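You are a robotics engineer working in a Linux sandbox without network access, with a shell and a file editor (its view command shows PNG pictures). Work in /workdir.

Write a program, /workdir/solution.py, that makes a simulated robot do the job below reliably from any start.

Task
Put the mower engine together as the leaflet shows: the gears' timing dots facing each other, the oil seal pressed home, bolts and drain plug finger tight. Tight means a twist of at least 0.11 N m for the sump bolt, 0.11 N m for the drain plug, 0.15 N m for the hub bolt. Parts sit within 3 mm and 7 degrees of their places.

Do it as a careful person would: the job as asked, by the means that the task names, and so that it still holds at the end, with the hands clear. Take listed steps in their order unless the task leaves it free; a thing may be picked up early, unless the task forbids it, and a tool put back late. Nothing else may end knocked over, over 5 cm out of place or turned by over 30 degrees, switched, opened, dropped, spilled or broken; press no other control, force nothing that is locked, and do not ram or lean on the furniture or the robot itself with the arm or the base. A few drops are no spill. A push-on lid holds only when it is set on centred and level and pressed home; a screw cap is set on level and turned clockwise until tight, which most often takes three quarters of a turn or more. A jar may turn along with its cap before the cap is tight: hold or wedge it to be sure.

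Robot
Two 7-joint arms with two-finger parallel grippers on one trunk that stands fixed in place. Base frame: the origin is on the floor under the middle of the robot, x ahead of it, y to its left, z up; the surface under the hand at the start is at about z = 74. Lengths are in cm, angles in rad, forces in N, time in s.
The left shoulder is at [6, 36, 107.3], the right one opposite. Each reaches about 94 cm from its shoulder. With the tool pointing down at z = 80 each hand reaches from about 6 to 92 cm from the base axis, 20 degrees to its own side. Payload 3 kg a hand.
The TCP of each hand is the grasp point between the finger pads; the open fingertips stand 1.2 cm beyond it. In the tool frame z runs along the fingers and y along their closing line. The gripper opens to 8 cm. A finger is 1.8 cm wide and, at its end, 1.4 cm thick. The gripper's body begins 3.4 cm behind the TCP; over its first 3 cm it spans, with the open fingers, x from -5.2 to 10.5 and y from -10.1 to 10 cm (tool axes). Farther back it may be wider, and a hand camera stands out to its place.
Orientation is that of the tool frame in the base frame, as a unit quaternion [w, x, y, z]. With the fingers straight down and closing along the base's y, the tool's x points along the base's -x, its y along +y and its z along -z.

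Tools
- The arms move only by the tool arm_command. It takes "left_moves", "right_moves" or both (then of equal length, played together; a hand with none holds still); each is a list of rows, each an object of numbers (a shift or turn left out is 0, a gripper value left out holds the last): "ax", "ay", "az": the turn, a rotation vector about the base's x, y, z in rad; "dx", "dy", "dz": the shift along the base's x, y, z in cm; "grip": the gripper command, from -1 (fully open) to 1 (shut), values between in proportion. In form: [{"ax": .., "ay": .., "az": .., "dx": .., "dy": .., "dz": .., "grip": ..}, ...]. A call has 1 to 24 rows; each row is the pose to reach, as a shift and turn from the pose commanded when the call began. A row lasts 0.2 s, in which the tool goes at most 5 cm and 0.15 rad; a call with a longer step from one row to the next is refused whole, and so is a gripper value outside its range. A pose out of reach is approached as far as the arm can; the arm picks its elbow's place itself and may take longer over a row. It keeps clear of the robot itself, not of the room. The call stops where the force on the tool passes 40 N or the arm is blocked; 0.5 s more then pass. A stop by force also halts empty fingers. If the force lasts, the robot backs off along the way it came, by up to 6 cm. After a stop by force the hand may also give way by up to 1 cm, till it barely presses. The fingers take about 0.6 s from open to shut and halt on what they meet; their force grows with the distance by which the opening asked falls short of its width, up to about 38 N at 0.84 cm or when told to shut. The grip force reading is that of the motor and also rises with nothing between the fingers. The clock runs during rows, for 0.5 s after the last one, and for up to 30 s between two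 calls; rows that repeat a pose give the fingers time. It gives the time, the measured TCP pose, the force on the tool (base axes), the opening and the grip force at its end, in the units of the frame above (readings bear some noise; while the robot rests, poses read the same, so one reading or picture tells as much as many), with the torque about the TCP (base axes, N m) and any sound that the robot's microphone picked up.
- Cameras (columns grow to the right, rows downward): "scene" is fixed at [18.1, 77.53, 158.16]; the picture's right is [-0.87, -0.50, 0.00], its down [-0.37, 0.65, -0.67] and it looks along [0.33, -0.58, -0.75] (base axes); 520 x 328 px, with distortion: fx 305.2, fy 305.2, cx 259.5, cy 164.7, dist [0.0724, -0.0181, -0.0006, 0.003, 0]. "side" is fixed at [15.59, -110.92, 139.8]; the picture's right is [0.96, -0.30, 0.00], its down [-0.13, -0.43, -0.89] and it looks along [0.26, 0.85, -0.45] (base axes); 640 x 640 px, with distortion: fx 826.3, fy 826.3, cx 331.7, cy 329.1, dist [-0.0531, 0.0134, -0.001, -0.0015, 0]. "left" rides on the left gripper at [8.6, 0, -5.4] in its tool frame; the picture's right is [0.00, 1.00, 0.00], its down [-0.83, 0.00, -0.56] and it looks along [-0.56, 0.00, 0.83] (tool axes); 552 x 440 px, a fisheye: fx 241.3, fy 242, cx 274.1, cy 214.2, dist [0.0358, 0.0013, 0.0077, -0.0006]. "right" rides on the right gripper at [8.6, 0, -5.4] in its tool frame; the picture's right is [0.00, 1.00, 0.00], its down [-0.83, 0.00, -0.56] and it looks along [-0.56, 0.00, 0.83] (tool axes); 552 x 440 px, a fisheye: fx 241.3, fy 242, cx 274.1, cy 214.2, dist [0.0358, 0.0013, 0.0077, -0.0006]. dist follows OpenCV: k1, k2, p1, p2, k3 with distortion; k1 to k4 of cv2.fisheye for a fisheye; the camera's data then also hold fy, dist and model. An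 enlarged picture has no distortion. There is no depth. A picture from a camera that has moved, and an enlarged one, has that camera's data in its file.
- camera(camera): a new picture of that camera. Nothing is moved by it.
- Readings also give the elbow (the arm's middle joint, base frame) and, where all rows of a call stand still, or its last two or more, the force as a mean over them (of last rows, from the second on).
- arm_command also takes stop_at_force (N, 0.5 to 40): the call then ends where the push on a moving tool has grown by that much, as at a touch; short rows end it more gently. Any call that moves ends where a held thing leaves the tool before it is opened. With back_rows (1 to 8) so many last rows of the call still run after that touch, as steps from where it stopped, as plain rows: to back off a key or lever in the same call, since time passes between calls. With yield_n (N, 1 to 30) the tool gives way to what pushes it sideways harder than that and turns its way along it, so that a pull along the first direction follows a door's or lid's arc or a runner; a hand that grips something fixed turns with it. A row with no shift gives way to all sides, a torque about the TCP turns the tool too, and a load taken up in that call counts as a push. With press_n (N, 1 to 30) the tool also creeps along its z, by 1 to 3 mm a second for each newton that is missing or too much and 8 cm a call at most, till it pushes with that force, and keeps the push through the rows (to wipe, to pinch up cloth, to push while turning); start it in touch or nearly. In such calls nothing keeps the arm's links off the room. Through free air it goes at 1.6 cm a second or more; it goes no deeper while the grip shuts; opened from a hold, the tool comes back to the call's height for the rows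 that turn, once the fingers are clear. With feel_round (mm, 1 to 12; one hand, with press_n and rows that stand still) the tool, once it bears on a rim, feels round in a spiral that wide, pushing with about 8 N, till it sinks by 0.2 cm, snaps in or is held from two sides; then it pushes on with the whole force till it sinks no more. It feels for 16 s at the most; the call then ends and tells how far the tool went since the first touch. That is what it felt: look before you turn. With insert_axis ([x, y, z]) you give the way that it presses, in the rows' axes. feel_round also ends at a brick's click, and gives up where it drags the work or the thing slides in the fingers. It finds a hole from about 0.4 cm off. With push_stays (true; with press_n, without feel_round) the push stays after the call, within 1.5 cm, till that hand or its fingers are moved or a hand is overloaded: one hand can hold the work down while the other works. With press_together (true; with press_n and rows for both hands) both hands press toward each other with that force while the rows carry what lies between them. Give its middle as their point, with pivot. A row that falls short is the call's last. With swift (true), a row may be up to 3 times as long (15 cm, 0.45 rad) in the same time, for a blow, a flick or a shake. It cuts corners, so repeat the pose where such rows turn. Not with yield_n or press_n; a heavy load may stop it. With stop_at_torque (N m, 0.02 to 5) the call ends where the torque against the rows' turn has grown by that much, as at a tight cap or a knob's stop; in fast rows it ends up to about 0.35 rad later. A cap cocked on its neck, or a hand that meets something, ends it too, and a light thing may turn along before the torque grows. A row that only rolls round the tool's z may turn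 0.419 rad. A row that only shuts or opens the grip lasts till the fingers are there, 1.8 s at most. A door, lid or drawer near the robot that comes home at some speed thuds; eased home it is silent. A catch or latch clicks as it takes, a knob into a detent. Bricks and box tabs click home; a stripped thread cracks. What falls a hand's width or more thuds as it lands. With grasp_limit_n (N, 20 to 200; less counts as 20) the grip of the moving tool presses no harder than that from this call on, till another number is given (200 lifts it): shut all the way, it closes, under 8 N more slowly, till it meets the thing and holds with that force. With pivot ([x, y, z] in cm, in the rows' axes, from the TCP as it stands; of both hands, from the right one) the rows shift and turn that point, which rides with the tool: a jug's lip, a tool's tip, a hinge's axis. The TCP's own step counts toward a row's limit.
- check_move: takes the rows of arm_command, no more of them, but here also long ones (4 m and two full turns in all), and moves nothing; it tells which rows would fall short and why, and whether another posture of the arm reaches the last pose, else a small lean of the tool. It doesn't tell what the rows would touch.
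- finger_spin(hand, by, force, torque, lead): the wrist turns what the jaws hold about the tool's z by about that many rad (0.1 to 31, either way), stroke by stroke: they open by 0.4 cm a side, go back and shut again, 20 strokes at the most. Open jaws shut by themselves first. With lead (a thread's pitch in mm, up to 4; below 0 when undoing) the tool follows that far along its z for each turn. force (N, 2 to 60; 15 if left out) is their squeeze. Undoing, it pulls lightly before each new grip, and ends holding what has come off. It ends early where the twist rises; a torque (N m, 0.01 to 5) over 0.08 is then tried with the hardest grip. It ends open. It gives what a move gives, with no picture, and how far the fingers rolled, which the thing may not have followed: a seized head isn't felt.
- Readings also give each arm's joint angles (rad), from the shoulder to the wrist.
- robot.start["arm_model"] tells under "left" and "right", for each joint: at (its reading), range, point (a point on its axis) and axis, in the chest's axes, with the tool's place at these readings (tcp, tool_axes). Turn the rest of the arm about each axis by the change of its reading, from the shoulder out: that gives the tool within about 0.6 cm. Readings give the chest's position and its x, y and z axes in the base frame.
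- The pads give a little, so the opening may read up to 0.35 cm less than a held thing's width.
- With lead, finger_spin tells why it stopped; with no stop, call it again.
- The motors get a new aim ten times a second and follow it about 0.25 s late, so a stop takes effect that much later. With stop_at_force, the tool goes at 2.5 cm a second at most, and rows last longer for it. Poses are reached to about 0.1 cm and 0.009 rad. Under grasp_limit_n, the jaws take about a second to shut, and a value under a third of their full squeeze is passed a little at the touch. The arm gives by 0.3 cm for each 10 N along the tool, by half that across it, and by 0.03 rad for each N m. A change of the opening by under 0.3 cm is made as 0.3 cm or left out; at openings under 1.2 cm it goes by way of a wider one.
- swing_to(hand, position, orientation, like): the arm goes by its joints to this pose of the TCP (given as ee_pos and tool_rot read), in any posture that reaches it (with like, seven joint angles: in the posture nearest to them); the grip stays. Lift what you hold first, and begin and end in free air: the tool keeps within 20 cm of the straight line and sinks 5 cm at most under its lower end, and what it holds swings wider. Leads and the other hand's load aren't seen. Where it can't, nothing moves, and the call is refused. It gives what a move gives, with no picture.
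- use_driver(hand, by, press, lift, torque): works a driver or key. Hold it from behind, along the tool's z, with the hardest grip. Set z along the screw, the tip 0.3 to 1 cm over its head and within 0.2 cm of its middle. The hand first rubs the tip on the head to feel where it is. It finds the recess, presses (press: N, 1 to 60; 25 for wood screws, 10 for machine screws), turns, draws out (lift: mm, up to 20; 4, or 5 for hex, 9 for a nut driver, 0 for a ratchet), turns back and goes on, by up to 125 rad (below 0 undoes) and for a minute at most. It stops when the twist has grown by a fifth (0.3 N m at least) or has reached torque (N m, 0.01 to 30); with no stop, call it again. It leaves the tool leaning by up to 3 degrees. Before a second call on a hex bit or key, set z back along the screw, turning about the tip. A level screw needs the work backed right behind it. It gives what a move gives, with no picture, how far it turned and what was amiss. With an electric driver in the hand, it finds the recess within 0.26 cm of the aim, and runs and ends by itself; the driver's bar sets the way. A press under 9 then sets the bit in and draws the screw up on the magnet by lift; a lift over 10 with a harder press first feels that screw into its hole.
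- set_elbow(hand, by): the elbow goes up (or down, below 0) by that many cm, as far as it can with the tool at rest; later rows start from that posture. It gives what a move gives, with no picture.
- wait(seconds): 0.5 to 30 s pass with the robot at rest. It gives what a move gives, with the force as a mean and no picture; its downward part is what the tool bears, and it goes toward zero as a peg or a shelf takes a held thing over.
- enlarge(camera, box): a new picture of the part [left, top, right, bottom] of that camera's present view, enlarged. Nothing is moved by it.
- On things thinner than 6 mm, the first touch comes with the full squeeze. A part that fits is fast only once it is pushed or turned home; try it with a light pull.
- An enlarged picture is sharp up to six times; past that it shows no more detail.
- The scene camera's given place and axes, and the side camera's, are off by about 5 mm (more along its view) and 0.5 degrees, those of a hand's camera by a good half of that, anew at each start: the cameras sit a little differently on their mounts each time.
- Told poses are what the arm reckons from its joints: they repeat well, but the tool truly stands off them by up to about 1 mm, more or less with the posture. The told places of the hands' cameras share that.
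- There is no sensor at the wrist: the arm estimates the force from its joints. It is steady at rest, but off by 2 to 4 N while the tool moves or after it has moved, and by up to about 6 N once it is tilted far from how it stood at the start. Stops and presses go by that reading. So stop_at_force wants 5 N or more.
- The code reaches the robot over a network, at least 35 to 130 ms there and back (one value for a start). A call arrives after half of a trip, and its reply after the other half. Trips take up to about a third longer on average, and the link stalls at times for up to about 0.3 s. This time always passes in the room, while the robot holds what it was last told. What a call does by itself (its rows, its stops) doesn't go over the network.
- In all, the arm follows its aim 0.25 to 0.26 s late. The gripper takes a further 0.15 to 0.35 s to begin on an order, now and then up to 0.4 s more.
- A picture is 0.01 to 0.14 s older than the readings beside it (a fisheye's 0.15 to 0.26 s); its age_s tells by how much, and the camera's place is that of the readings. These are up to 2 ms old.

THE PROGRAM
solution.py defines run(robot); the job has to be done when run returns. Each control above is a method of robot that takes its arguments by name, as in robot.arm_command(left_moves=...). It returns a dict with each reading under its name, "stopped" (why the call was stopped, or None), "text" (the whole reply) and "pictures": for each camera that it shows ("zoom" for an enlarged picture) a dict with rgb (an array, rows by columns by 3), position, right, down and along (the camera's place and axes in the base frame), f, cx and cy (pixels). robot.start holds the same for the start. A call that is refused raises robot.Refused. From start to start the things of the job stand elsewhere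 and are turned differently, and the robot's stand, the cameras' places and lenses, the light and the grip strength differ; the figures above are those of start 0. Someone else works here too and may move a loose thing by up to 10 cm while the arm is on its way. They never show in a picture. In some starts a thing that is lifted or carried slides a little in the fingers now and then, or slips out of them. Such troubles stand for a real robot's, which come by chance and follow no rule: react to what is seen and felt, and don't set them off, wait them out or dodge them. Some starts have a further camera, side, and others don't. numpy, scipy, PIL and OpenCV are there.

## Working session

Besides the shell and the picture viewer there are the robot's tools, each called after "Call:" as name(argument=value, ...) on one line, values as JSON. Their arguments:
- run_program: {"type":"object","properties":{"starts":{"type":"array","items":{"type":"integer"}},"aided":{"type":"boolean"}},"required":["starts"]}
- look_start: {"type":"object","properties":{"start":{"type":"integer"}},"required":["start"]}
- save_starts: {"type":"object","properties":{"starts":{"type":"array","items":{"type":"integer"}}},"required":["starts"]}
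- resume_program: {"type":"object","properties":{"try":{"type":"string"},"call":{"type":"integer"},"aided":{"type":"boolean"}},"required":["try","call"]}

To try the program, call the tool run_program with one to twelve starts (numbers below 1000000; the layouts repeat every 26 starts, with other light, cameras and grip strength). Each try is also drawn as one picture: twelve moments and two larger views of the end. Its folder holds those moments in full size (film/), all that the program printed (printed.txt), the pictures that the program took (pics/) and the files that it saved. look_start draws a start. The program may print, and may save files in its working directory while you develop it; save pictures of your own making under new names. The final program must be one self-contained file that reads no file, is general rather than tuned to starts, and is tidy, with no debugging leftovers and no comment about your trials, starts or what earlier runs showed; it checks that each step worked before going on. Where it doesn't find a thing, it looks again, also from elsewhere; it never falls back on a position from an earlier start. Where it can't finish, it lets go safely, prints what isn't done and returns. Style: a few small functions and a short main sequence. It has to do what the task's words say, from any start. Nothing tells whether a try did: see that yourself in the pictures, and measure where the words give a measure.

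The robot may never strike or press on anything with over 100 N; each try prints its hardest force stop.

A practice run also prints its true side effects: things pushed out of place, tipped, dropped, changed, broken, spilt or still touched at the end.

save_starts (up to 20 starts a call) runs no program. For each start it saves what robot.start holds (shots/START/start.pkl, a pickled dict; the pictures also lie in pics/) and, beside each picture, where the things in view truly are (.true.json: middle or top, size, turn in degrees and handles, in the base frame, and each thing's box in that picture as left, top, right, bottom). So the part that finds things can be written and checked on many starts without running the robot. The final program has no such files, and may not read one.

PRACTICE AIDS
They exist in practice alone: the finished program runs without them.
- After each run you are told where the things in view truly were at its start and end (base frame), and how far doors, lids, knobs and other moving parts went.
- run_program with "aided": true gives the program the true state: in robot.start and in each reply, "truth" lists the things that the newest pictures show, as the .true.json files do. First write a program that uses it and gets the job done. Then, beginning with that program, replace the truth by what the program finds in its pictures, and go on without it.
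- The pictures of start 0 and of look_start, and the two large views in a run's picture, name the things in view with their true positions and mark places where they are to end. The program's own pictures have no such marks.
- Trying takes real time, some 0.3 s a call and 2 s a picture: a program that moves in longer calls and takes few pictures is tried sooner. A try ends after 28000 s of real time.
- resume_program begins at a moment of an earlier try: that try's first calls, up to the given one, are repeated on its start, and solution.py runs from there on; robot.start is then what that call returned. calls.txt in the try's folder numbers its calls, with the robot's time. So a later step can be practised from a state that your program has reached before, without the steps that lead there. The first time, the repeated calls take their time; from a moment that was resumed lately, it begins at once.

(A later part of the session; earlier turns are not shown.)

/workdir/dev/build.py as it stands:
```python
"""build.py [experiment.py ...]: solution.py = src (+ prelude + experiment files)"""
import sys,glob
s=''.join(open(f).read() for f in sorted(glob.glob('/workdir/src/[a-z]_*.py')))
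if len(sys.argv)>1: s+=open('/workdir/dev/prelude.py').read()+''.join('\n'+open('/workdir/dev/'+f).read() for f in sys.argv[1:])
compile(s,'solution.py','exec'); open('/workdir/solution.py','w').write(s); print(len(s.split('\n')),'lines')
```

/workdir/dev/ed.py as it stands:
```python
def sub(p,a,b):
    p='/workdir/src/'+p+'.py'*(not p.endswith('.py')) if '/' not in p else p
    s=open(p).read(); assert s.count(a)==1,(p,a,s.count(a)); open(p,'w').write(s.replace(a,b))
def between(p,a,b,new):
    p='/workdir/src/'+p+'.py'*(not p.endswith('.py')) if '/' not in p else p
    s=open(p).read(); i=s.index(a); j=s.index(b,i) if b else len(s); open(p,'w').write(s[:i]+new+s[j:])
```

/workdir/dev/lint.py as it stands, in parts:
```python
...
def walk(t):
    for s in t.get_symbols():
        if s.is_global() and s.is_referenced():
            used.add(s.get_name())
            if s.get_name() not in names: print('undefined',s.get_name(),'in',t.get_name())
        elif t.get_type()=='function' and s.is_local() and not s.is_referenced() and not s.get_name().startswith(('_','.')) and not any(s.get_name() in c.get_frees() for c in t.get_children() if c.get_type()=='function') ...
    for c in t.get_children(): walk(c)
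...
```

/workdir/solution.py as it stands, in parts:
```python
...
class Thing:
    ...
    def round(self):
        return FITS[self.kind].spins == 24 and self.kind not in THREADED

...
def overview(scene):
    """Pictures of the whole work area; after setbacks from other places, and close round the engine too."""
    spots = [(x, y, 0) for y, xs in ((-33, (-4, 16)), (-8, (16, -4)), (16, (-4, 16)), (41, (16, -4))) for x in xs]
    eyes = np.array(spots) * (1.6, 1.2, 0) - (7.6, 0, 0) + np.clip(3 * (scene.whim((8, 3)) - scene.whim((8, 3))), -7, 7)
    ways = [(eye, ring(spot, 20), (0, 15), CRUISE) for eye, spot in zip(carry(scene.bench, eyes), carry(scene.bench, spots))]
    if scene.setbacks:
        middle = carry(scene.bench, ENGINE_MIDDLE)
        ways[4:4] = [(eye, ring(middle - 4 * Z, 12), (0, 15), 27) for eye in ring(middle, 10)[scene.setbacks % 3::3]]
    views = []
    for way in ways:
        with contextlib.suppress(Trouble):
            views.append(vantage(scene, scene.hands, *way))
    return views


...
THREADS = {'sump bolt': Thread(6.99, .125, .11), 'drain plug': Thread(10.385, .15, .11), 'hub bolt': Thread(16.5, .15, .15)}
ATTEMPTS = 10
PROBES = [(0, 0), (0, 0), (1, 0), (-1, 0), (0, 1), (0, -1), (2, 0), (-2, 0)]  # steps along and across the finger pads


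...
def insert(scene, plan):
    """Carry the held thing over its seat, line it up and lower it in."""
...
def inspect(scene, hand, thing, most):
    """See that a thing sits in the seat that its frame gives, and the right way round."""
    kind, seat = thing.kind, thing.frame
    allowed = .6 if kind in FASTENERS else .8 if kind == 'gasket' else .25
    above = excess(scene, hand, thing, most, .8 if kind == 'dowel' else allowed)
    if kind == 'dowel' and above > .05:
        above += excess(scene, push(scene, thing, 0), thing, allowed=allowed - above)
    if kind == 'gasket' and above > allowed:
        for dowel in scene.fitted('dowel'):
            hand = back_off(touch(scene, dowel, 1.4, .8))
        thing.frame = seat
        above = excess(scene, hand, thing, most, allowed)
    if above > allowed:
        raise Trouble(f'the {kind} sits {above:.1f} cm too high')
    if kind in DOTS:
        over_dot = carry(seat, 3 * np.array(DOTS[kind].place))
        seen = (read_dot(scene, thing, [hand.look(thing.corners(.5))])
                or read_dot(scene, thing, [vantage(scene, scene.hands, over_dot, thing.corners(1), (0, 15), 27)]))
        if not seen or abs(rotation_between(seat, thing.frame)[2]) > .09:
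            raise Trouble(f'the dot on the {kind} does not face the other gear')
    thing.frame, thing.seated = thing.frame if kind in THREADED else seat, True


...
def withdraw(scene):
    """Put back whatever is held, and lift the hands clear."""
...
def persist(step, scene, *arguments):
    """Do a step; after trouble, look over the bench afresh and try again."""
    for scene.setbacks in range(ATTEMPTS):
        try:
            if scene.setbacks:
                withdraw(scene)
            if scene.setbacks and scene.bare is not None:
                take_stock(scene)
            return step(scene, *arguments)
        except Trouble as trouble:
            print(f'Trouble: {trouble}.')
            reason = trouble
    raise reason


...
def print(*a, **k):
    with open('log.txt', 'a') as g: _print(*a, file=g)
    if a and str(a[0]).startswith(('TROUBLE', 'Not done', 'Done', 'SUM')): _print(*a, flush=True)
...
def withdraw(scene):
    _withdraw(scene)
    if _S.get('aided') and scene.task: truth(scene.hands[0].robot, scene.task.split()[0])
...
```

```bash
cd /workdir && cat src/a_geometry.py src/b_models.py
```

```text
"""Assemble the mower engine in the order of its leaflet.

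Every part is a small model made of upright prisms. The models are fitted to the edges in the hand
cameras' pictures, and the same prisms keep the hands clear of the bench. Lengths are in cm.
"""
import collections
import contextlib
import functools
import itertools
import math

import cv2
import numpy as np
from scipy.spatial.transform import Rotation

inv = np.linalg.inv
norm = np.linalg.norm
rad = math.radians
X, Y, Z = np.eye(3)
LEANS = np.linspace(0, math.pi, 361)


# ------------------------------------------------------------------------------------- geometry

def turn(vector):
    return Rotation.from_rotvec(vector).as_matrix()


def pose(place=(0, 0, 0), axes=np.eye(3)):
    frame = np.eye(4)
    frame[:3, :3], frame[:3, 3] = axes, place
    return frame


def flat(x, y, z=0., yaw=0.):
    return pose((x, y, z), turn(yaw * Z))


def shifted(frame, shift):
    return pose(frame[:3, 3] + shift, frame[:3, :3])


def turned(frame, vector, centre):
    """The frame turned by a rotation vector about a point."""
    rotation = turn(vector)
    return pose(centre + rotation @ (frame[:3, 3] - centre), rotation @ frame[:3, :3])


def carry(frame, points):
    return np.asarray(points) @ frame[:3, :3].T + frame[:3, 3]


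def rotation_between(start, end):
    return Rotation.from_matrix(end[:3, :3] @ start[:3, :3].T).as_rotvec()


def close(one, other, distance, angle):
    return norm((one - other)[:3, 3]) < distance and norm(rotation_between(one, other)) < angle


def part_way(start, end, share):
    return shifted(turned(start, share * rotation_between(start, end), start[:3, 3]), share * (end - start)[:3, 3])


def heading(vector):
    return math.atan2(vector[1], vector[0])


def unit(vectors):
    return vectors / (norm(vectors, axis=-1, keepdims=True) + 1e-12)


def tilt_of(frame):
    return math.acos(np.clip(frame[2, 2], -1, 1))


def laid(frame):
    """The frame of a tilted thing, rolled so that its y axis is level."""
    return flat(*frame[:3, 3], heading(frame[:3, 2])) @ pose(axes=turn(tilt_of(frame) * Y))


def corner_distance(side, end):
    """The distance from a solid, given that from its side and that from its end; below 0 inside."""
    return np.hypot(np.maximum(side, 0), np.maximum(end, 0)) + np.minimum(np.maximum(side, end), 0)


def grid(*ranges):
    return np.array(list(itertools.product(*ranges)), float)


def hull(circles, steps):
    angles = (np.arange(steps) + .5) * 2 * math.pi / steps
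    ring = np.c_[np.cos(angles), np.sin(angles)]
    points = (circles[:, None, :2] + circles[:, None, 2:] * ring).reshape(-1, 2)
    return cv2.convexHull(points.astype('f4'))[:, 0].astype(float)


class Prism:
    """An upright solid over the hull of circles (x, y, r); hollow, if it has a wall. seen names its clear edges."""

    def __init__(self, circles, low, high, wall=None, seen='top bottom side'):
        self.circles = np.array(circles, float).reshape(-1, 3)
        self.low, self.high, self.wall, self.seen = low, high, wall, seen
        corners = hull(self.circles, 24)
        sides = np.roll(corners, -1, 0) - corners
        self.normals = unit(np.c_[sides[:, 1], -sides[:, 0]])
        self.offsets = (self.circles[:, :2] @ self.normals.T + self.circles[:, 2:]).max(0)
        self.planes = np.r_[np.c_[self.normals, 0 * self.offsets, self.offsets], [(*Z, high), (*-Z, -low)]].T
        self.middle = (corners.min(0) + corners.max(0)) / 2
        self.radius = norm(corners - self.middle, axis=1).max()

    def shows(self, edge, all_round):
        return edge in self.seen or all_round and self.seen

    def beside(self, points):
        """Level distance from the outer outline."""
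        if len(self.circles) == 1:
            return np.hypot(points[..., 0] - self.circles[0, 0], points[..., 1] - self.circles[0, 1]) - self.circles[0, 2]
        return (self.normals @ points[..., :2].reshape(-1, 2).T - self.offsets[:, None]).max(0).reshape(points.shape[:-1])

    def gap(self, points):
        """Level distance from the material."""
        side = self.beside(points)
        return np.maximum(side, -side - self.wall) if self.wall else side

    def distance(self, points):
        return corner_distance(self.gap(points), np.maximum(points[..., 2] - self.high, self.low - points[..., 2]))

    def hides(self, points, eye, skin=.025):
        ray = eye - points
        room, rate = self.planes[3] - skin - points @ self.planes[:3], ray @ self.planes[:3] + 1e-12
        enter = np.where(rate < 0, room / rate, 0).max(1, initial=0)
        leave = np.where(rate > 0, room / rate, 1).min(1, initial=1)
        hidden = enter < leave
        if self.wall:
            ends = points + np.stack([enter, leave])[..., None] * ray
            hidden &= self.beside(ends).max(0) > skin - self.wall
        return hidden

    def outlines(self, spacing):
        """Points along the outer and the inner outline, with normals that point into the air."""
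        for inset, sign in ((0, 1), (self.wall, -1))[:2 if self.wall else 1]:
            corners = hull(self.circles - [0, 0, inset], 96)
            corners = np.r_[corners, corners[:1]]
            length = np.r_[0, np.cumsum(norm(np.diff(corners, axis=0), axis=1))]
            count = max(16, int(length[-1] / spacing))
            at = (np.arange(count) + .5) * length[-1] / count
            point, ahead, behind = (np.c_[np.interp(at + d, length, corners[:, 0]),
                                          np.interp(at + d, length, corners[:, 1]), 0 * at] for d in (0, .02, -.02))
            yield point, sign * np.cross(unit(ahead - behind), Z)


class Gear(Prism):
    """A toothed disc; flank lists (radius, half width) from a tooth's root to its tip."""

    def __init__(self, count, first, flank, low, high):
        super().__init__([(0, 0, flank[-1][0] - .1)], low, high, seen='top')
        self.count, self.first, self.flank, self.radius = count, first, np.array(flank), flank[-1][0]

    def outlines(self, spacing):
        side = np.c_[self.flank, 0 * self.flank[:, 0]]
        side = np.r_[side * [1, -1, 1], side[::-1]]
        point, normal = (side[1:] + side[:-1]) / 2, np.cross(unit(side[1:] - side[:-1]), Z)
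        turns = turn((self.first + np.arange(self.count) * 2 * math.pi / self.count)[:, None] * Z)
        yield (point @ turns.mT).reshape(-1, 3), (normal @ turns.mT).reshape(-1, 3)


def disc(radius, low, high, bore=0, at=(0, 0), **options):
    return Prism([(*at, radius)], low, high, radius - bore if bore else None, **options)


def box(x0, x1, y0, y1, low, high, **options):
    return Prism([(x, y, 0) for x in (x0, x1) for y in (y0, y1)], low, high, **options)


def hexagon(width, low, high, at=(0, 0), **options):
    corners = [(at[0] + width / 3 ** .5 * math.sin(a), at[1] + width / 3 ** .5 * math.cos(a), 0)
               for a in np.arange(6) * math.pi / 3]
    return Prism(corners, low, high, **options)


class Model:
    """A union of prisms, with the edges that a camera can see on it."""

    def __init__(self, prisms, spacing=.15):
        self.prisms, self.spacing = prisms, spacing
        self.height = max(prism.high for prism in prisms)
        self.radius = max(norm(prism.middle) + prism.radius for prism in prisms)
        self.balls = np.array([(*prism.middle, (prism.low + prism.high) / 2,
                                math.hypot(prism.radius, (prism.high - prism.low) / 2)) for prism in prisms])

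    def distance(self, points):
        return np.min([prism.distance(points) for prism in self.prisms], 0)

    def bare(self, points, owner):
        return np.all([(prism is owner) | (prism.distance(points) > 0) for prism in self.prisms], 0)

    def hides(self, points, eye):
        hidden = np.zeros(len(points), bool)
        if len(points):
            start = points.mean(0)
            ray, off = eye - start, self.balls[:, :3] - start
            gaps = norm(off - np.outer(np.clip(off @ ray / (ray @ ray), 0, 1), ray), axis=1) - self.balls[:, 3]
            for k in np.flatnonzero(gaps < norm(points - start, axis=1).max()):
                hidden |= self.prisms[k].hides(points, eye)
        return hidden

    @functools.cache
    def creases(self, all_round):
        found = [np.zeros((0, 6))]
        for prism in self.prisms:
            for point, normal in prism.outlines(self.spacing):
                for name, z, inward in (('top', prism.high, -Z), ('bottom', prism.low, Z)):
                    if prism.shows(name, all_round):
                        edge = point + z * Z
                        bare = self.bare(edge + .03 * (normal + inward), prism)
                        found.append(np.c_[edge, np.cross(Z, normal)][bare])
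        return np.concatenate(found)

    def edges(self, eye):
        """Rows of (point, tangent) that are visible from eye; more kinds of edge show from the side and from below."""
        all_round = bool(self.radius < 5 and eye[2] - self.height / 2 < .35 * norm(eye))
        found = [self.creases(all_round)]
        for prism in self.prisms:
            x, y, radius = prism.circles[0]
            away = math.hypot(eye[0] - x, eye[1] - y)
            if prism.shows('side', all_round) and len(prism.circles) == 1 and away > 1.5 * radius:
                heights = np.arange(prism.low + self.spacing / 2, prism.high, self.spacing)
                for sign in (-1, 1):
                    angle = heading((eye[0] - x, eye[1] - y)) + sign * math.acos(radius / away)
                    normal = np.array([math.cos(angle), math.sin(angle), 0])
                    edge = np.array([x, y, 0]) + radius * normal + heights[:, None] * Z
                    found.append(np.c_[edge, np.tile(Z, (len(edge), 1))][self.bare(edge + .03 * normal, prism)])
        found = np.concatenate(found)
        return found[~self.hides(found[:, :3], eye)]

    def balance(self):
        """For a round thing that touches a floor at each of the LEANS: how high its origin and its weight are."""
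        profile = np.array([(z, prism.radius) for prism in self.prisms for z in (prism.low, prism.high)])
        spine = np.arange(.02, self.height, .04)
        weight = np.max([prism.radius ** 2 * (prism.low < spine) * (spine < prism.high) for prism in self.prisms], 0)
        heights = (np.outer(np.sin(LEANS), profile[:, 1]) - np.outer(np.cos(LEANS), profile[:, 0])).max(1)
        return heights, heights + np.cos(LEANS) * np.average(spine, weights=weight)

    def tipped(self, tilt):
        """The pose in which a round thing touches a floor, with its axis tilted towards x."""
        return pose(np.interp(tilt, LEANS, self.balance[0]) * Z, turn(tilt * Y))

    def settled(self, tilt):
        """The tilt at which a round thing comes to rest when it is let go at this one."""
        k = abs(LEANS - tilt).argmin()
        while k != (lower := max(0, k - 1) + self.balance[1][max(0, k - 1):k + 2].argmin()):
            k = lower
        return LEANS[k]

    def rests(self):
        """The tilts at which the thing can rest on a floor."""
        return [0.] if self.radius > 5 else sorted({self.settled(tilt) for tilt in LEANS[::20]})

    @functools.cache
    def skin(self, spacing):
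        """Points spread over the outer surface."""
        found = []
        for prism in self.prisms:
            rim = next(prism.outlines(spacing))[0]
            rim = np.r_[rim, np.c_[prism.circles[:, :2], 0 * prism.circles[:, 2]]]
            heights = np.linspace(prism.low, prism.high, 2 + int((prism.high - prism.low) / spacing))
            found += [rim + z * Z for z in heights]
            axis = np.arange(-prism.radius, prism.radius, spacing)
            lid = np.array([(*(prism.middle + (x, y)), 0) for x in axis for y in axis])
            found += [lid[prism.beside(lid) < 0] + z * Z for z in (prism.low, prism.high)]
        return np.concatenate(found)


# --------------------------------------------------------------------------------------- models
# The bench frame has its origin on the bench top under the crankshaft; the cylinder points along x.

BOLT_HOLES = [(-8.03, -4.90), (4.50, 8.965), (4.29, -4.81), (-6.30, 7.866)]
DOWEL_HOLES = [(-1.924, -6.307), (-.872, 11.05)]
CAM, GOVERNOR, STRAINER, DRAIN = (0, 5.4), (-5.01, 4.04), (-5.39, -2.40), (-2.98, 5.79)
ENGINE_MIDDLE = (-1, 2, 8)


def wall(grown=0.):
    return [(*at, radius + grown) for at, radius in
            (((0, 0), 5.79), (CAM, 5.08), (GOVERNOR, 3.18), (STRAINER, 2.98))]


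def ears(holes, radius, high, bore):
    return [disc(radius, 0, high, bore, at, seen='top') for at in holes]


PLATE = box(-10.18, 8.37, -8.38, 12.77, 0, .6, seen='')
CRANK = [disc(1.25, 7, 13.9, seen='side'), disc(1.1, 13.9, 18., seen='side'), disc(.96, 18., 18.15, .61, seen='top')]
CASE = Model([Prism(wall(), 0, 8, .78, seen='top'), *ears(BOLT_HOLES, .985, 8, .435), *ears(DOWEL_HOLES, .985, 8, .53),
              *CRANK, PLATE, disc(4, 0, 6.25, seen=''), disc(1.5, 0, 7, seen=''),
              disc(1.44, 0, 7.22, 1.17, STRAINER, seen='top'), disc(.8, 0, 7, at=GOVERNOR, seen=''),
              disc(.35, 7, 10, at=GOVERNOR, seen='side'),
              box(5.6, 8.5, -3, 3, 0, 7, seen=''), box(8.3, 12.15, -3.9, 3.9, 0, 7.6, seen=''),
              *(disc(.55, 0, 1.1, at=(x, y), seen='') for x in (-9.48, 7.67) for y in (-7.68, 12.07))], .25)
RACKS = Model([box(-7.7, -4.2, -39.2, -19.4, 0, 4.75), box(-15.2, -11.7, -35.4, -27.3, 0, 1.35),
               box(-1.15, 2.2, -16.15, -12.45, 0, 3.), box(7, 10.6, 29.4, 33, 0, 2.1),
               box(4.8, 5.9, -36.8, -16.8, 0, 1.2), box(11.1, 12.2, -36.8, -16.8, 0, 1.2),
               box(5.9, 11.1, -27.6, -26, 0, .4), disc(1.7, 0, 1.4, at=(-13.5, -21.3)),
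               disc(1.2, 0, 2.2, at=(-13.5, -21.3))], .4)


def flange_bolt(tip, radius, length, flange, head, top):
    return Model([disc(tip, 0, .24, seen='bottom'), disc(radius, .24, length, seen='side bottom'),
                  disc(flange, length, length + .18, seen='top bottom'),
                  hexagon(head, length + .18, top, seen='top')], .08)


MODELS = {
    'crank gear': Model([Gear(18, rad(10), [(1.577, .164), (1.8, .134), (1.98, .06)], 0, 1.2),
                         disc(1.554, 1.2, 2.19, 1.267, seen='top side')]),
    'camshaft': Model([disc(.55, 0, .15, seen=''), disc(.7, .15, 1.6, seen='bottom'), disc(1.3, 1.6, 4.7, seen=''),
                       Gear(36, rad(5), [(3.33, .174), (3.6, .132), (3.767, .048)], 4.7, 5.8),
                       disc(.72, 5.8, 7.85, seen='top side'), disc(.525, 7.85, 8, seen='top')], .1),
    'strainer': Model([disc(.92, 0, .08, seen=''), disc(1, .08, 2.92), disc(.92, 2.92, 3, seen='top')], .1),
    'governor gear': Model([Gear(16, 0, [(1.377, .152), (1.6, .119), (1.773, .057)], 0, 1.17),
                            disc(.796, 1.17, 2.05, .374)], .1),
    'washer': Model([disc(1.9, 0, .3, 1.28)]),
    'spool': Model([disc(1, 0, .23), disc(.65, .23, 1.31), disc(.55, 1.31, 1.41, seen='top')], .1),
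    'dowel': Model([disc(.35, 0, .15, seen=''), disc(.5, .15, 2.25), disc(.35, 2.25, 2.4, seen='top')], .08),
    'gasket': Model([Prism(wall(.04), 0, .12, .87, seen='top'), *ears(BOLT_HOLES, 1.02, .12, .43),
                     *ears(DOWEL_HOLES, 1.02, .12, .5)], .25),
    'cover': Model([Prism(wall(-.4), 0, 2.96, seen='top'), Prism(wall(), 0, 1.06, seen=''),
                    *ears(BOLT_HOLES, .985, 2.96, .453), *ears(DOWEL_HOLES, .985, 1.06, .537),
                    disc(2.18, 2.96, 5.28, 1.77, seen='top side'), disc(1.9, 2.96, 4.65, 1.27, seen='top'),
                    disc(1.08, 2.96, 3.46, .65, DRAIN, seen='top')], .2),
    'sump bolt': flange_bolt(.26, .385, 4.2, .84, 1.25, 5.19),
    'drain plug': Model([disc(.6, 0, 1.2, seen='side bottom'), disc(1.14, 1.2, 1.37, seen='top bottom'),
                         hexagon(1.68, 1.37, 2.15, seen='top')], .1),
    'seal': Model([disc(1.69, 0, .76, 1.275)]),
    'pulley': Model([disc(2.4, 0, .15, 1.125, seen='bottom'), disc(1.6, .15, 1.65, 1.125, seen=''),
                     disc(2.4, 1.65, 1.8, 1.125, seen='top')]),
    'hub': Model([disc(1.6, 0, 2.45, 1.125, seen='bottom side'), disc(2.6, 2.45, 3.12, .53),
                  disc(2.52, 3.12, 3.2, .62, seen='top')]),
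    'hub bolt': flange_bolt(.33, .47, 2.38, 1.1, 1.62, 3.38),
}

HAND_BODY = [box(-2.1, 2.1, -10.1, 10.1, -5, -3.4), box(-2.6, 2.6, -10.1, 10.1, -7, -5),
             box(-3.15, 3.15, -10.1, 10.1, -10.5, -7), box(-5.25, -2, -1.7, 1.7, -8.2, -4.4)]
HAND_REAR = [box(8.3, 10.9, -1.3, 1.3, -6, -4.8), box(7.5, 10.9, -1.3, 1.3, -8.4, -6), box(3, 7.5, -.8, .8, -9.8, -7.),
             disc(4.4, -16, -10.5), box(-3, 3, -8.5, -2, -14.5, -10.7)]
BODY_SKIN = Model(HAND_BODY + HAND_REAR).skin(.9)


def fingers(opening):
    steps = ((0, 1.4, -.6, 1.2), (.3, 2.1, -1.5, -.6), (.8, 2.7, -3.4, -1.5))
    return [box(-.9, .9, side * (opening / 2 + inner), side * (opening / 2 + outer), low, high)
            for side in (-1, 1) for inner, outer, low, high in steps]
```

```bash
cd /workdir && sed -n '/^def guesses/,$p' src/h_recognise.py
```

```text
def guesses(scene, thing, views, frames):
    """The frames, also end for end, and the best fit of each way of resting near the first one and near the thing."""
    model, centre, rested = thing.model, thing.model.height / 2 * Z, []
    if model.radius > 5:
        return frames
    for tilt, (near, span) in itertools.product(model.rests, ((Thing(thing.kind, frames[0]), 8), (thing, 18))):
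        rest = shifted(model.tipped(tilt), -carry(model.tipped(tilt), centre) * (1, 1, 0))
        turns = flat(*near.middle[:2], scene.floor(near.foot)) @ spins(36 if 0 < tilt < math.pi else 1) @ rest
        shifts = .15 * grid(*[range(-span, span + 1)] * 2, [0])
        rested.append(likeliest(model, views, turns, shifts, .15, scene.screens(thing), .02))
    return [*rested, *frames, *map(thing.reversed, frames)]


def clearance(scene, thing):
    """How far points on a thing are from all other things; below 0 where they would lie inside."""
    points = carry(thing.frame, thing.model.skin(.5))
    return np.min([model.distance(carry(inv(frame), points)) for model, frame in scene.screens(thing)], 0)


def buried(scene, thing):
    """Whether a thing would lie within another one, or just where one of its kind is known to be."""
    twins = [other for other in scene.things if other.kind == thing.kind and other is not thing]
    return (np.mean(clearance(scene, thing) < -.25) > .1
            or any(norm((other.middle - thing.middle) * (1, 1, .3)) < .7 for other in twins))


def plausibility(scene, thing):
    """A bonus for a pose of rest on a floor, and a cost for one that sinks in or that nothing props up."""
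    height = thing.foot[2] - scene.floor(thing.foot)
    if abs(height) < .1 and thing.resting:
        return .06
    return -.15 * (clearance(scene, thing).min() > .4) - (height < -.5 and thing.model.radius < 5)


def identify(scene, thing, views):
    """Fit a thing to close pictures in whatever pose suits them best; returns how convincing that is."""
    model, screens, centre = thing.model, scene.screens(thing), thing.model.height / 2 * Z
    tints, fits = [tint_of(thing.kind, view, screens) for view in views], []
    frames, misfit = fill_colour(thing, views, tints, scene.chance)
    sharp = [view.reddened() for view in views] if thing.kind == 'gasket' else views
    teeth = max(getattr(prism, 'count', 6 * (len(prism.circles) == 6)) for prism in model.prisms)
    for frame in [thing.frame, *guesses(scene, thing, sharp, frames)]:
        for span, reach in ((.6, .3), (.1, .15)):
            phases = frame @ spins(4 * teeth)[:4] if teeth else [frame]
            frame = likeliest(model, sharp, phases, grid(*[np.linspace(-span, span, 5)] * 3), max(.1, span / 2), screens)
            thing.frame = frame = refine(model, sharp, frame, (.2, .2, .2, .1, .1, .1), reach, screens, centre=centre)[0]
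        thing.frame, share = fit_tumbled(thing, sharp, frame, scene.floor(thing.foot), .12, screens)
        fits.append((share - .2 * misfit(thing.frame[None])[0] + plausibility(scene, thing), share, thing.frame))
    _, share, thing.frame = max(fits, key=lambda fit: fit[0])
    if thing.kind in REVERSIBLE and thing.frame[2, 2] < 0:
        thing.frame = thing.reversed(thing.frame)
    thing.frame = laid(thing.frame) if thing.round or thing.lying else thing.frame
    tints = [view.likeness(HUES.get(thing.kind, GREY)) for view in views]
    tint = average(gather(views, tints, flesh(model, thing.frame)), None)
    spill = halo(thing, views, [tint_of(thing.kind, view, screens, .3) for view in views])
    return share * (.1 + tint) ** .25 * (1 - spill) ** 2


def examine(scene, thing):
    """Look closely from two sides how a thing rests; returns whether it is there at all."""
    points = thing.middle + (max(thing.model.radius, thing.model.height / 2) + 3) * np.r_[np.eye(3), -np.eye(3)]
    views = [peek(scene, thing).look(points)]
    views.append(peek(scene, thing, views[0].eye).look(points))
    there = identify(scene, thing, views) > .47 and not buried(scene, thing)
    if there and thing.kind in DOTS:
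        read_dot(scene, thing, views)
    return there


class Survey:
    """Pictures of the bench, and what in them is not yet explained."""

    def __init__(self, scene, views):
        self.scene, self.views = scene, views
        self.hidden = [view.outlined(view.screens, .5) for view in views]
        self.spots = chart(scene, .5)
        self.bare = (gather(views, self.masked([view.green for view in views]), self.spots) > 0).any(0)
        self.top = Prism(self.spots[~widened(~self.bare, 2)] * (1, 1, 0), 0, 0)
        self.explain([(CASE_PIECES[0] if model is CASE else model, frame) for model, frame in scene.screens()])

    def masked(self, images):
        return [np.where(hidden, np.nan, image) for hidden, image in zip(self.hidden, images)]

    def explain(self, screens, margin=.2):
        self.hidden = [hidden | view.outlined(screens, margin) for view, hidden in zip(self.views, self.hidden)]

    def add(self, thing):
        self.scene.things.append(thing)
        self.explain([(thing.model, thing.frame)], .2 if thing.kind in MODELS else 1)

    def near(self, point):
        return [view for view in self.views if view.covers(view.pixels(point), 10)]

    def find_leaflet(self):
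        """The leaflet stands where a straight edge of its width bounds the bare top."""
        bare = cv2.GaussianBlur(self.bare.astype('f4'), (0, 0), 1)
        outside = np.r_[grid((-1.5, -.5), np.linspace(-21, 21, 15)), grid((.5, 2, 4), (-23, -21.7, 21.7, 23))]
        inside = np.r_[grid((.5, 1.5), np.linspace(-19, 19, 15)), grid((.5, 2, 4), (-20.3, -19, 19, 20.3))]
        places, options = grid(np.arange(12, 44, .5), np.arange(-24, 24, .5)), []
        for yaw in np.radians(np.arange(-30, 31, 1.5)):
            cells = ((places[:, None] + np.r_[outside, inside] @ turn(yaw * Z)[:2, :2].T + (24.25, 54.25)) * 2).astype(int)
            values = bare[tuple(np.moveaxis(np.clip(cells, 0, np.array(bare.shape) - 1), -1, 0))]
            scores = values[:, :len(outside)].mean(1) - values[:, len(outside):].mean(1)
            options.append((scores.max(), flat(*places[scores.argmax()], 0, yaw)))
        score, frame = max(options, key=lambda option: option[0])
        if score > .35:
            self.add(Thing('leaflet', self.scene.bench @ frame, LEAFLET))

    def sightings(self, kind, images):
        """Poses in which the pictures' colours and edges suggest a part."""
        model = MODELS[kind]
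        step = np.clip(model.radius / 8, .3, .7)
        spots = chart(self.scene, step)
        spots[..., 2] = self.scene.floor(spots)
        for frames in resting_poses(kind):
            probe = min(flesh(model, frames[0]), key=lambda point: norm(point[:2]))
            tinted = average(gather(self.views, images, spots + probe[2] * Z)) > .4
            shifts = spots[widened(tinted, norm(probe[:2]) / step)]
            shifts = shifts[self.top.beside(shifts) < 1]
            scores = np.array([average(gather(self.views, images, flesh(model, frame) + shifts[:, None]), (0, 2), 16)
                               for frame in frames])
            some = scores.max(0, initial=0) > .3
            shifts, scores = shifts[some], scores[:, some]
            edges = np.full((len(self.views), *scores.shape), np.nan)
            for layer, view in zip(edges, self.views):
                seen = view.covers(view.pixels(shifts + probe), 10)
                if seen.any():
                    centre = shifts[seen].mean(0)
                    layer[:, seen] = search(model, [view], pose(centre) @ frames, shifts[seen] - centre, step)
            scores += average(edges)
            for _ in range(3 if model.radius > 3 else 10 + 2 * len(FITS[kind].seats)):
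                if scores.max(initial=0) > .6:
                    k, j = np.unravel_index(scores.argmax(), scores.shape)
                    yield shifted(frames[k], shifts[j])
                    scores[:, norm(shifts - shifts[j], axis=1) < max(1.2, model.height / 3)] = 0

    def confirm(self, thing, tint):
        """Take a close look at a doubtful sighting."""
        scene = self.scene
        views = [peek(scene, thing).look(thing.corners(2.5))]
        locate(scene, thing, views, 1., .2 if thing.upright else math.pi)
        share, tints = locate(scene, thing, views, .3), [views[0].likeness(HUES.get(thing.kind, GREY))]
        tint = max(tint, average(gather(views, tints, flesh(thing.model, thing.frame)), None))
        spill = halo(thing, views, [tint_of(thing.kind, views[0], scene.screens(), .3)])
        return share * tint ** .25 * (1 - spill) > .52 and not buried(scene, thing)

    def leads(self, kind):
        """Points where a lost part may be: patches of its colour, of about its size and near its trail."""
        scene, model, spots = self.scene, MODELS[kind], self.spots
        tints, size = [tint_of(kind, view, scene.screens(), .5) for view in self.views], max(model.radius, model.height / 2)
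        heights = scene.floor(spots + 15 * Z) - scene.level + np.linspace(.2, min(1.5 * size, 5), 5)[:, None, None]
        points = spots + heights[..., None] * Z
        tinted = (average(gather(self.views, tints, points), least=2) > .45) & (self.top.beside(spots) < 0)
        patches = cv2.connectedComponents(widened(tinted.any(0), size / 2).astype('u1'))[1]
        area, found = 5 * min(size, 4) * model.radius, [(1, np.r_[scene.trail[:2], scene.floor(scene.trail) + size / 2])]
        for patch in range(1, patches.max() + 1):
            cells = tinted & (patches == patch)
            found.append((abs(math.log(cells.any(0).sum() / area)) / 2, points[cells].mean(0)))
        return [point for _, point in sorted(found, key=lambda lead: lead[0] + norm((lead[1] - scene.trail)[:2]) / 20 + scene.whim() / 3)]

    def hunt(self, kind):
        """Follow the leads to a lost part, till it is found."""
        for point in self.leads(kind)[:5]:
            thing = Thing(kind, pose(point - MODELS[kind].height / 2 * Z))
            if len(self.scene.loose(kind)) < len(self.scene.seats(kind)) and examine(self.scene, thing):
                self.add(thing)

    def find(self, kind, former):
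        """Add the missing parts of a kind to the scene; they may be in a holder or where they were before."""
        scene, options = self.scene, []
        tints = [view.likeness(HUES.get(kind, GREY)) for view in self.views]
        fresh = self.masked(tints)
        off_case = self.masked([tint_of(kind, view, [(CASE, scene.bench)], .3) for view in self.views])
        known = former + [scene.bench @ flat(*at) for at in HOLDERS.get(kind, [])]
        known += scene.seats(kind) if kind == scene.task else []
        for k, frame in enumerate([*known, *self.sightings(kind, fresh)]):
            thing, new = Thing(kind, frame), k >= len(known)
            if views := self.near(thing.middle):
                share = locate(scene, thing, views, .6, .55 if kind == 'drain plug' else .2, False)
                tint = average(gather(self.views, fresh if new else tints, flesh(thing.model, thing.frame)), None, 16)
                score = share * tint ** .5 * (1 - (new and halo(thing, self.views, off_case)))
                stereo = sum((shows(scene, thing, view) or 0) > .7 for view in views) > 1
                sure = score * (1 - halo(thing, self.views, tints)) > .6 and stereo if new else score > .5
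                options.append((score, thing, new, sure, tint))
        doubted = []
        for score, thing, new, sure, tint in sorted(options, key=lambda option: -option[0]):
            others = [other.middle for other in scene.loose(kind) + doubted if other.upright == thing.upright]
            wanted = len(scene.loose(kind)) < len(scene.seats(kind)) and len(doubted) < 5 and score > .2
            if wanted and not (new and buried(scene, thing)) and all(norm(thing.middle - at) > 1.1 for at in others):
                if examine(scene, thing) if new and kind == scene.task else sure or self.confirm(thing, tint):
                    self.add(thing)
                else:
                    doubted.append(thing)

    def find_rest(self):
        """Whatever else stands on the bench becomes an obstacle, as high as the pictures allow."""
        scene, odd = self.scene, self.masked([~view.green for view in self.views])
        solid = np.array([average(gather(self.views, odd, self.spots + z * Z)) > .9 for z in np.arange(.3, 6, .5)])
        heights = .5 + .5 * np.cumprod(solid, 0).sum(0)
        taken = solid[0] & ~self.bare & (self.top.beside(self.spots) < 0) & (scene.floor(self.spots) == scene.level)
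        taken = widened(~widened(~taken, 1), 1)
        tiles = cv2.connectedComponents(taken.astype('u1'))[1] + 1000 * (self.spots[..., :2] // 5 @ (1, 100))
        for tile in np.unique(tiles[taken]):
            cells = taken & (tiles == tile)
            outline = np.pad(hull(self.spots[cells] * (1, 1, 0), 4), ((0, 0), (0, 1)), constant_values=.4)
            scene.things.append(Thing('obstacle', pose(scene.level * Z), Model([Prism(outline, 0, heights[cells].max(), seen='')])))
        scene.bare = self.spots[::4, ::4][(self.bare & (self.top.beside(self.spots) < -6))[::4, ::4]]


def take_stock(scene, views=()):
    """Look over the whole bench, and note anew where all loose things are."""
    views, former = [*views, *overview(scene)], scene.loose()
    scene.things = [thing for thing in scene.things if thing.seated or thing.kind in FIXTURES]
    survey = Survey(scene, views)
    survey.find_leaflet()
    for kind in sorted(FITS, key=lambda kind: (kind == scene.task, kind in ('hub bolt', 'dowel'), -MODELS[kind].radius)):
        if scene.seats(kind):
            survey.find(kind, [thing.frame for thing in former if thing.kind == kind])
    if scene.task and len(scene.loose(scene.task)) < len(scene.seats(scene.task)):
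        survey.hunt(scene.task)
    for gear in scene.loose(*DOTS):
        read_dot(scene, gear, survey.near(gear.middle))
    survey.find_rest()
    scene.just_seen = True


def check_bench(scene, view):
    """Raise Trouble if the picture shows bare bench top where a loose part should be."""
    for thing in scene.loose():
        points = flesh(thing.model, thing.frame)
        if view.sees(points, scene.screens(thing)).mean() > .8 and average(gather([view], [view.green], points), None) > .85:
            raise Trouble(f'the {thing.kind} has been moved')
```

```bash
cd /workdir && dev/e <<'EOF'
from ed import *
sub('i_steps', "ATTEMPTS = 10\n", "ATTEMPTS = 10\nMISHAPS = (Trouble, ArithmeticError, IndexError, ValueError, cv2.error)  # a fit can fail on a picture that shows too little\n")
sub('i_steps', "        except Trouble as trouble:\n            print(f'Trouble", "        except MISHAPS as trouble:\n            print(f'Trouble")
sub('z_main', "    except Trouble as trouble:", "    except MISHAPS as trouble:")
sub('z_main', "    with contextlib.suppress(Trouble):\n        withdraw(scene)", "    with contextlib.suppress(*MISHAPS):\n        withdraw(scene)")
sub('i_steps', '"""See that a thing sits in the seat that its frame gives, and the right way round."""', '"""See that a thing sits in the seat that its frame gives, the right way round; dowels and gasket get a push if need be."""')
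EOF
python3 dev/build.py && python3 - <<'EOF'
import ast, builtins, sys
src=open('/workdir/solution.py').read(); tree=ast.parse(src)
stored={n.id for n in ast.walk(tree) if isinstance(n,ast.Name) and isinstance(n.ctx,ast.Store)}|{n.name for n in ast.walk(tree) if isinstance(n,(ast.FunctionDef,ast.ClassDef,ast.ExceptHandler))}|{a.arg for a in ast.walk(tree) if isinstance(a,ast.arg)}|{(a.asname or a.name).split('.')[0] for a in ast.walk(tree) if isinstance(a,ast.alias)}
loaded={n.id for n in ast.walk(tree) if isinstance(n,ast.Name) and isinstance(n.ctx,ast.Load)}
attrs={n.attr for n in ast.walk(tree) if isinstance(n,ast.Attribute) and isinstance(n.ctx,ast.Load)}
print('undefined', loaded-stored-set(dir(builtins)))
print('unused', stored-loaded-attrs-{None})
print('attrs set never read', {n.attr for n in ast.walk(tree) if isinstance(n,ast.Attribute) and isinstance(n.ctx,ast.Store)}-attrs)
print(max(map(len,src.split('\n'))))
EOF
grep -n -i -E "open\(|pickle|truth|debug|start [0-9]|trial|earlier|imwrite|print\(" solution.py; grep -n '#' solution.py | cut -c1-170; python3 -c "import sys; sys.path.insert(0,'/workdir'); import solution"; rm -rf __pycache__; rm -rf dev/src_055; cp -r src dev/src_055
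```

```text
2395 lines
undefined set()
unused {'run', '_'}
attrs set never read set()
138
2348:            print(f'Trouble: {trouble}.')
2390:        print('Done: the engine is together.')
2392:        print(f'Not done: {", ".join(to_do)} ({trouble}).')
23:# ------------------------------------------------------------------------------------- geometry
277:# --------------------------------------------------------------------------------------- models
278:# The bench frame has its origin on the bench top under the crankshaft; the cylinder points along x.
358:# --------------------------------------------------------------------------------------- vision
556:# ----------------------------------------------------------------------------------------- arms
774:# ------------------------------------------------------------------------------------- planning
778:FITS = {  # where a part sits and first meets the engine; how it is gripped, and how far it may slide down by itself
799:PROD = 'shut on the head of a sump bolt'  # in place of an opening: the bolt serves as a thin, long finger
1282:# ------------------------------------------------------------------------------------- handling
1505:# --------------------------------------------------------------------------------------- survey
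1632:# ---------------------------------------------------------------------------------- recognition
1991:# ---------------------------------------------------------------------------------------- steps
1996:MISHAPS = (Trouble, ArithmeticError, IndexError, ValueError, cv2.error)  # a fit can fail on a picture that shows too little
1997:PROBES = [(0, 0), (0, 0), (1, 0), (-1, 0), (0, 1), (0, -1), (2, 0), (-2, 0)]  # steps along and across the finger pads
2353:# ----------------------------------------------------------------------------------------- main
```

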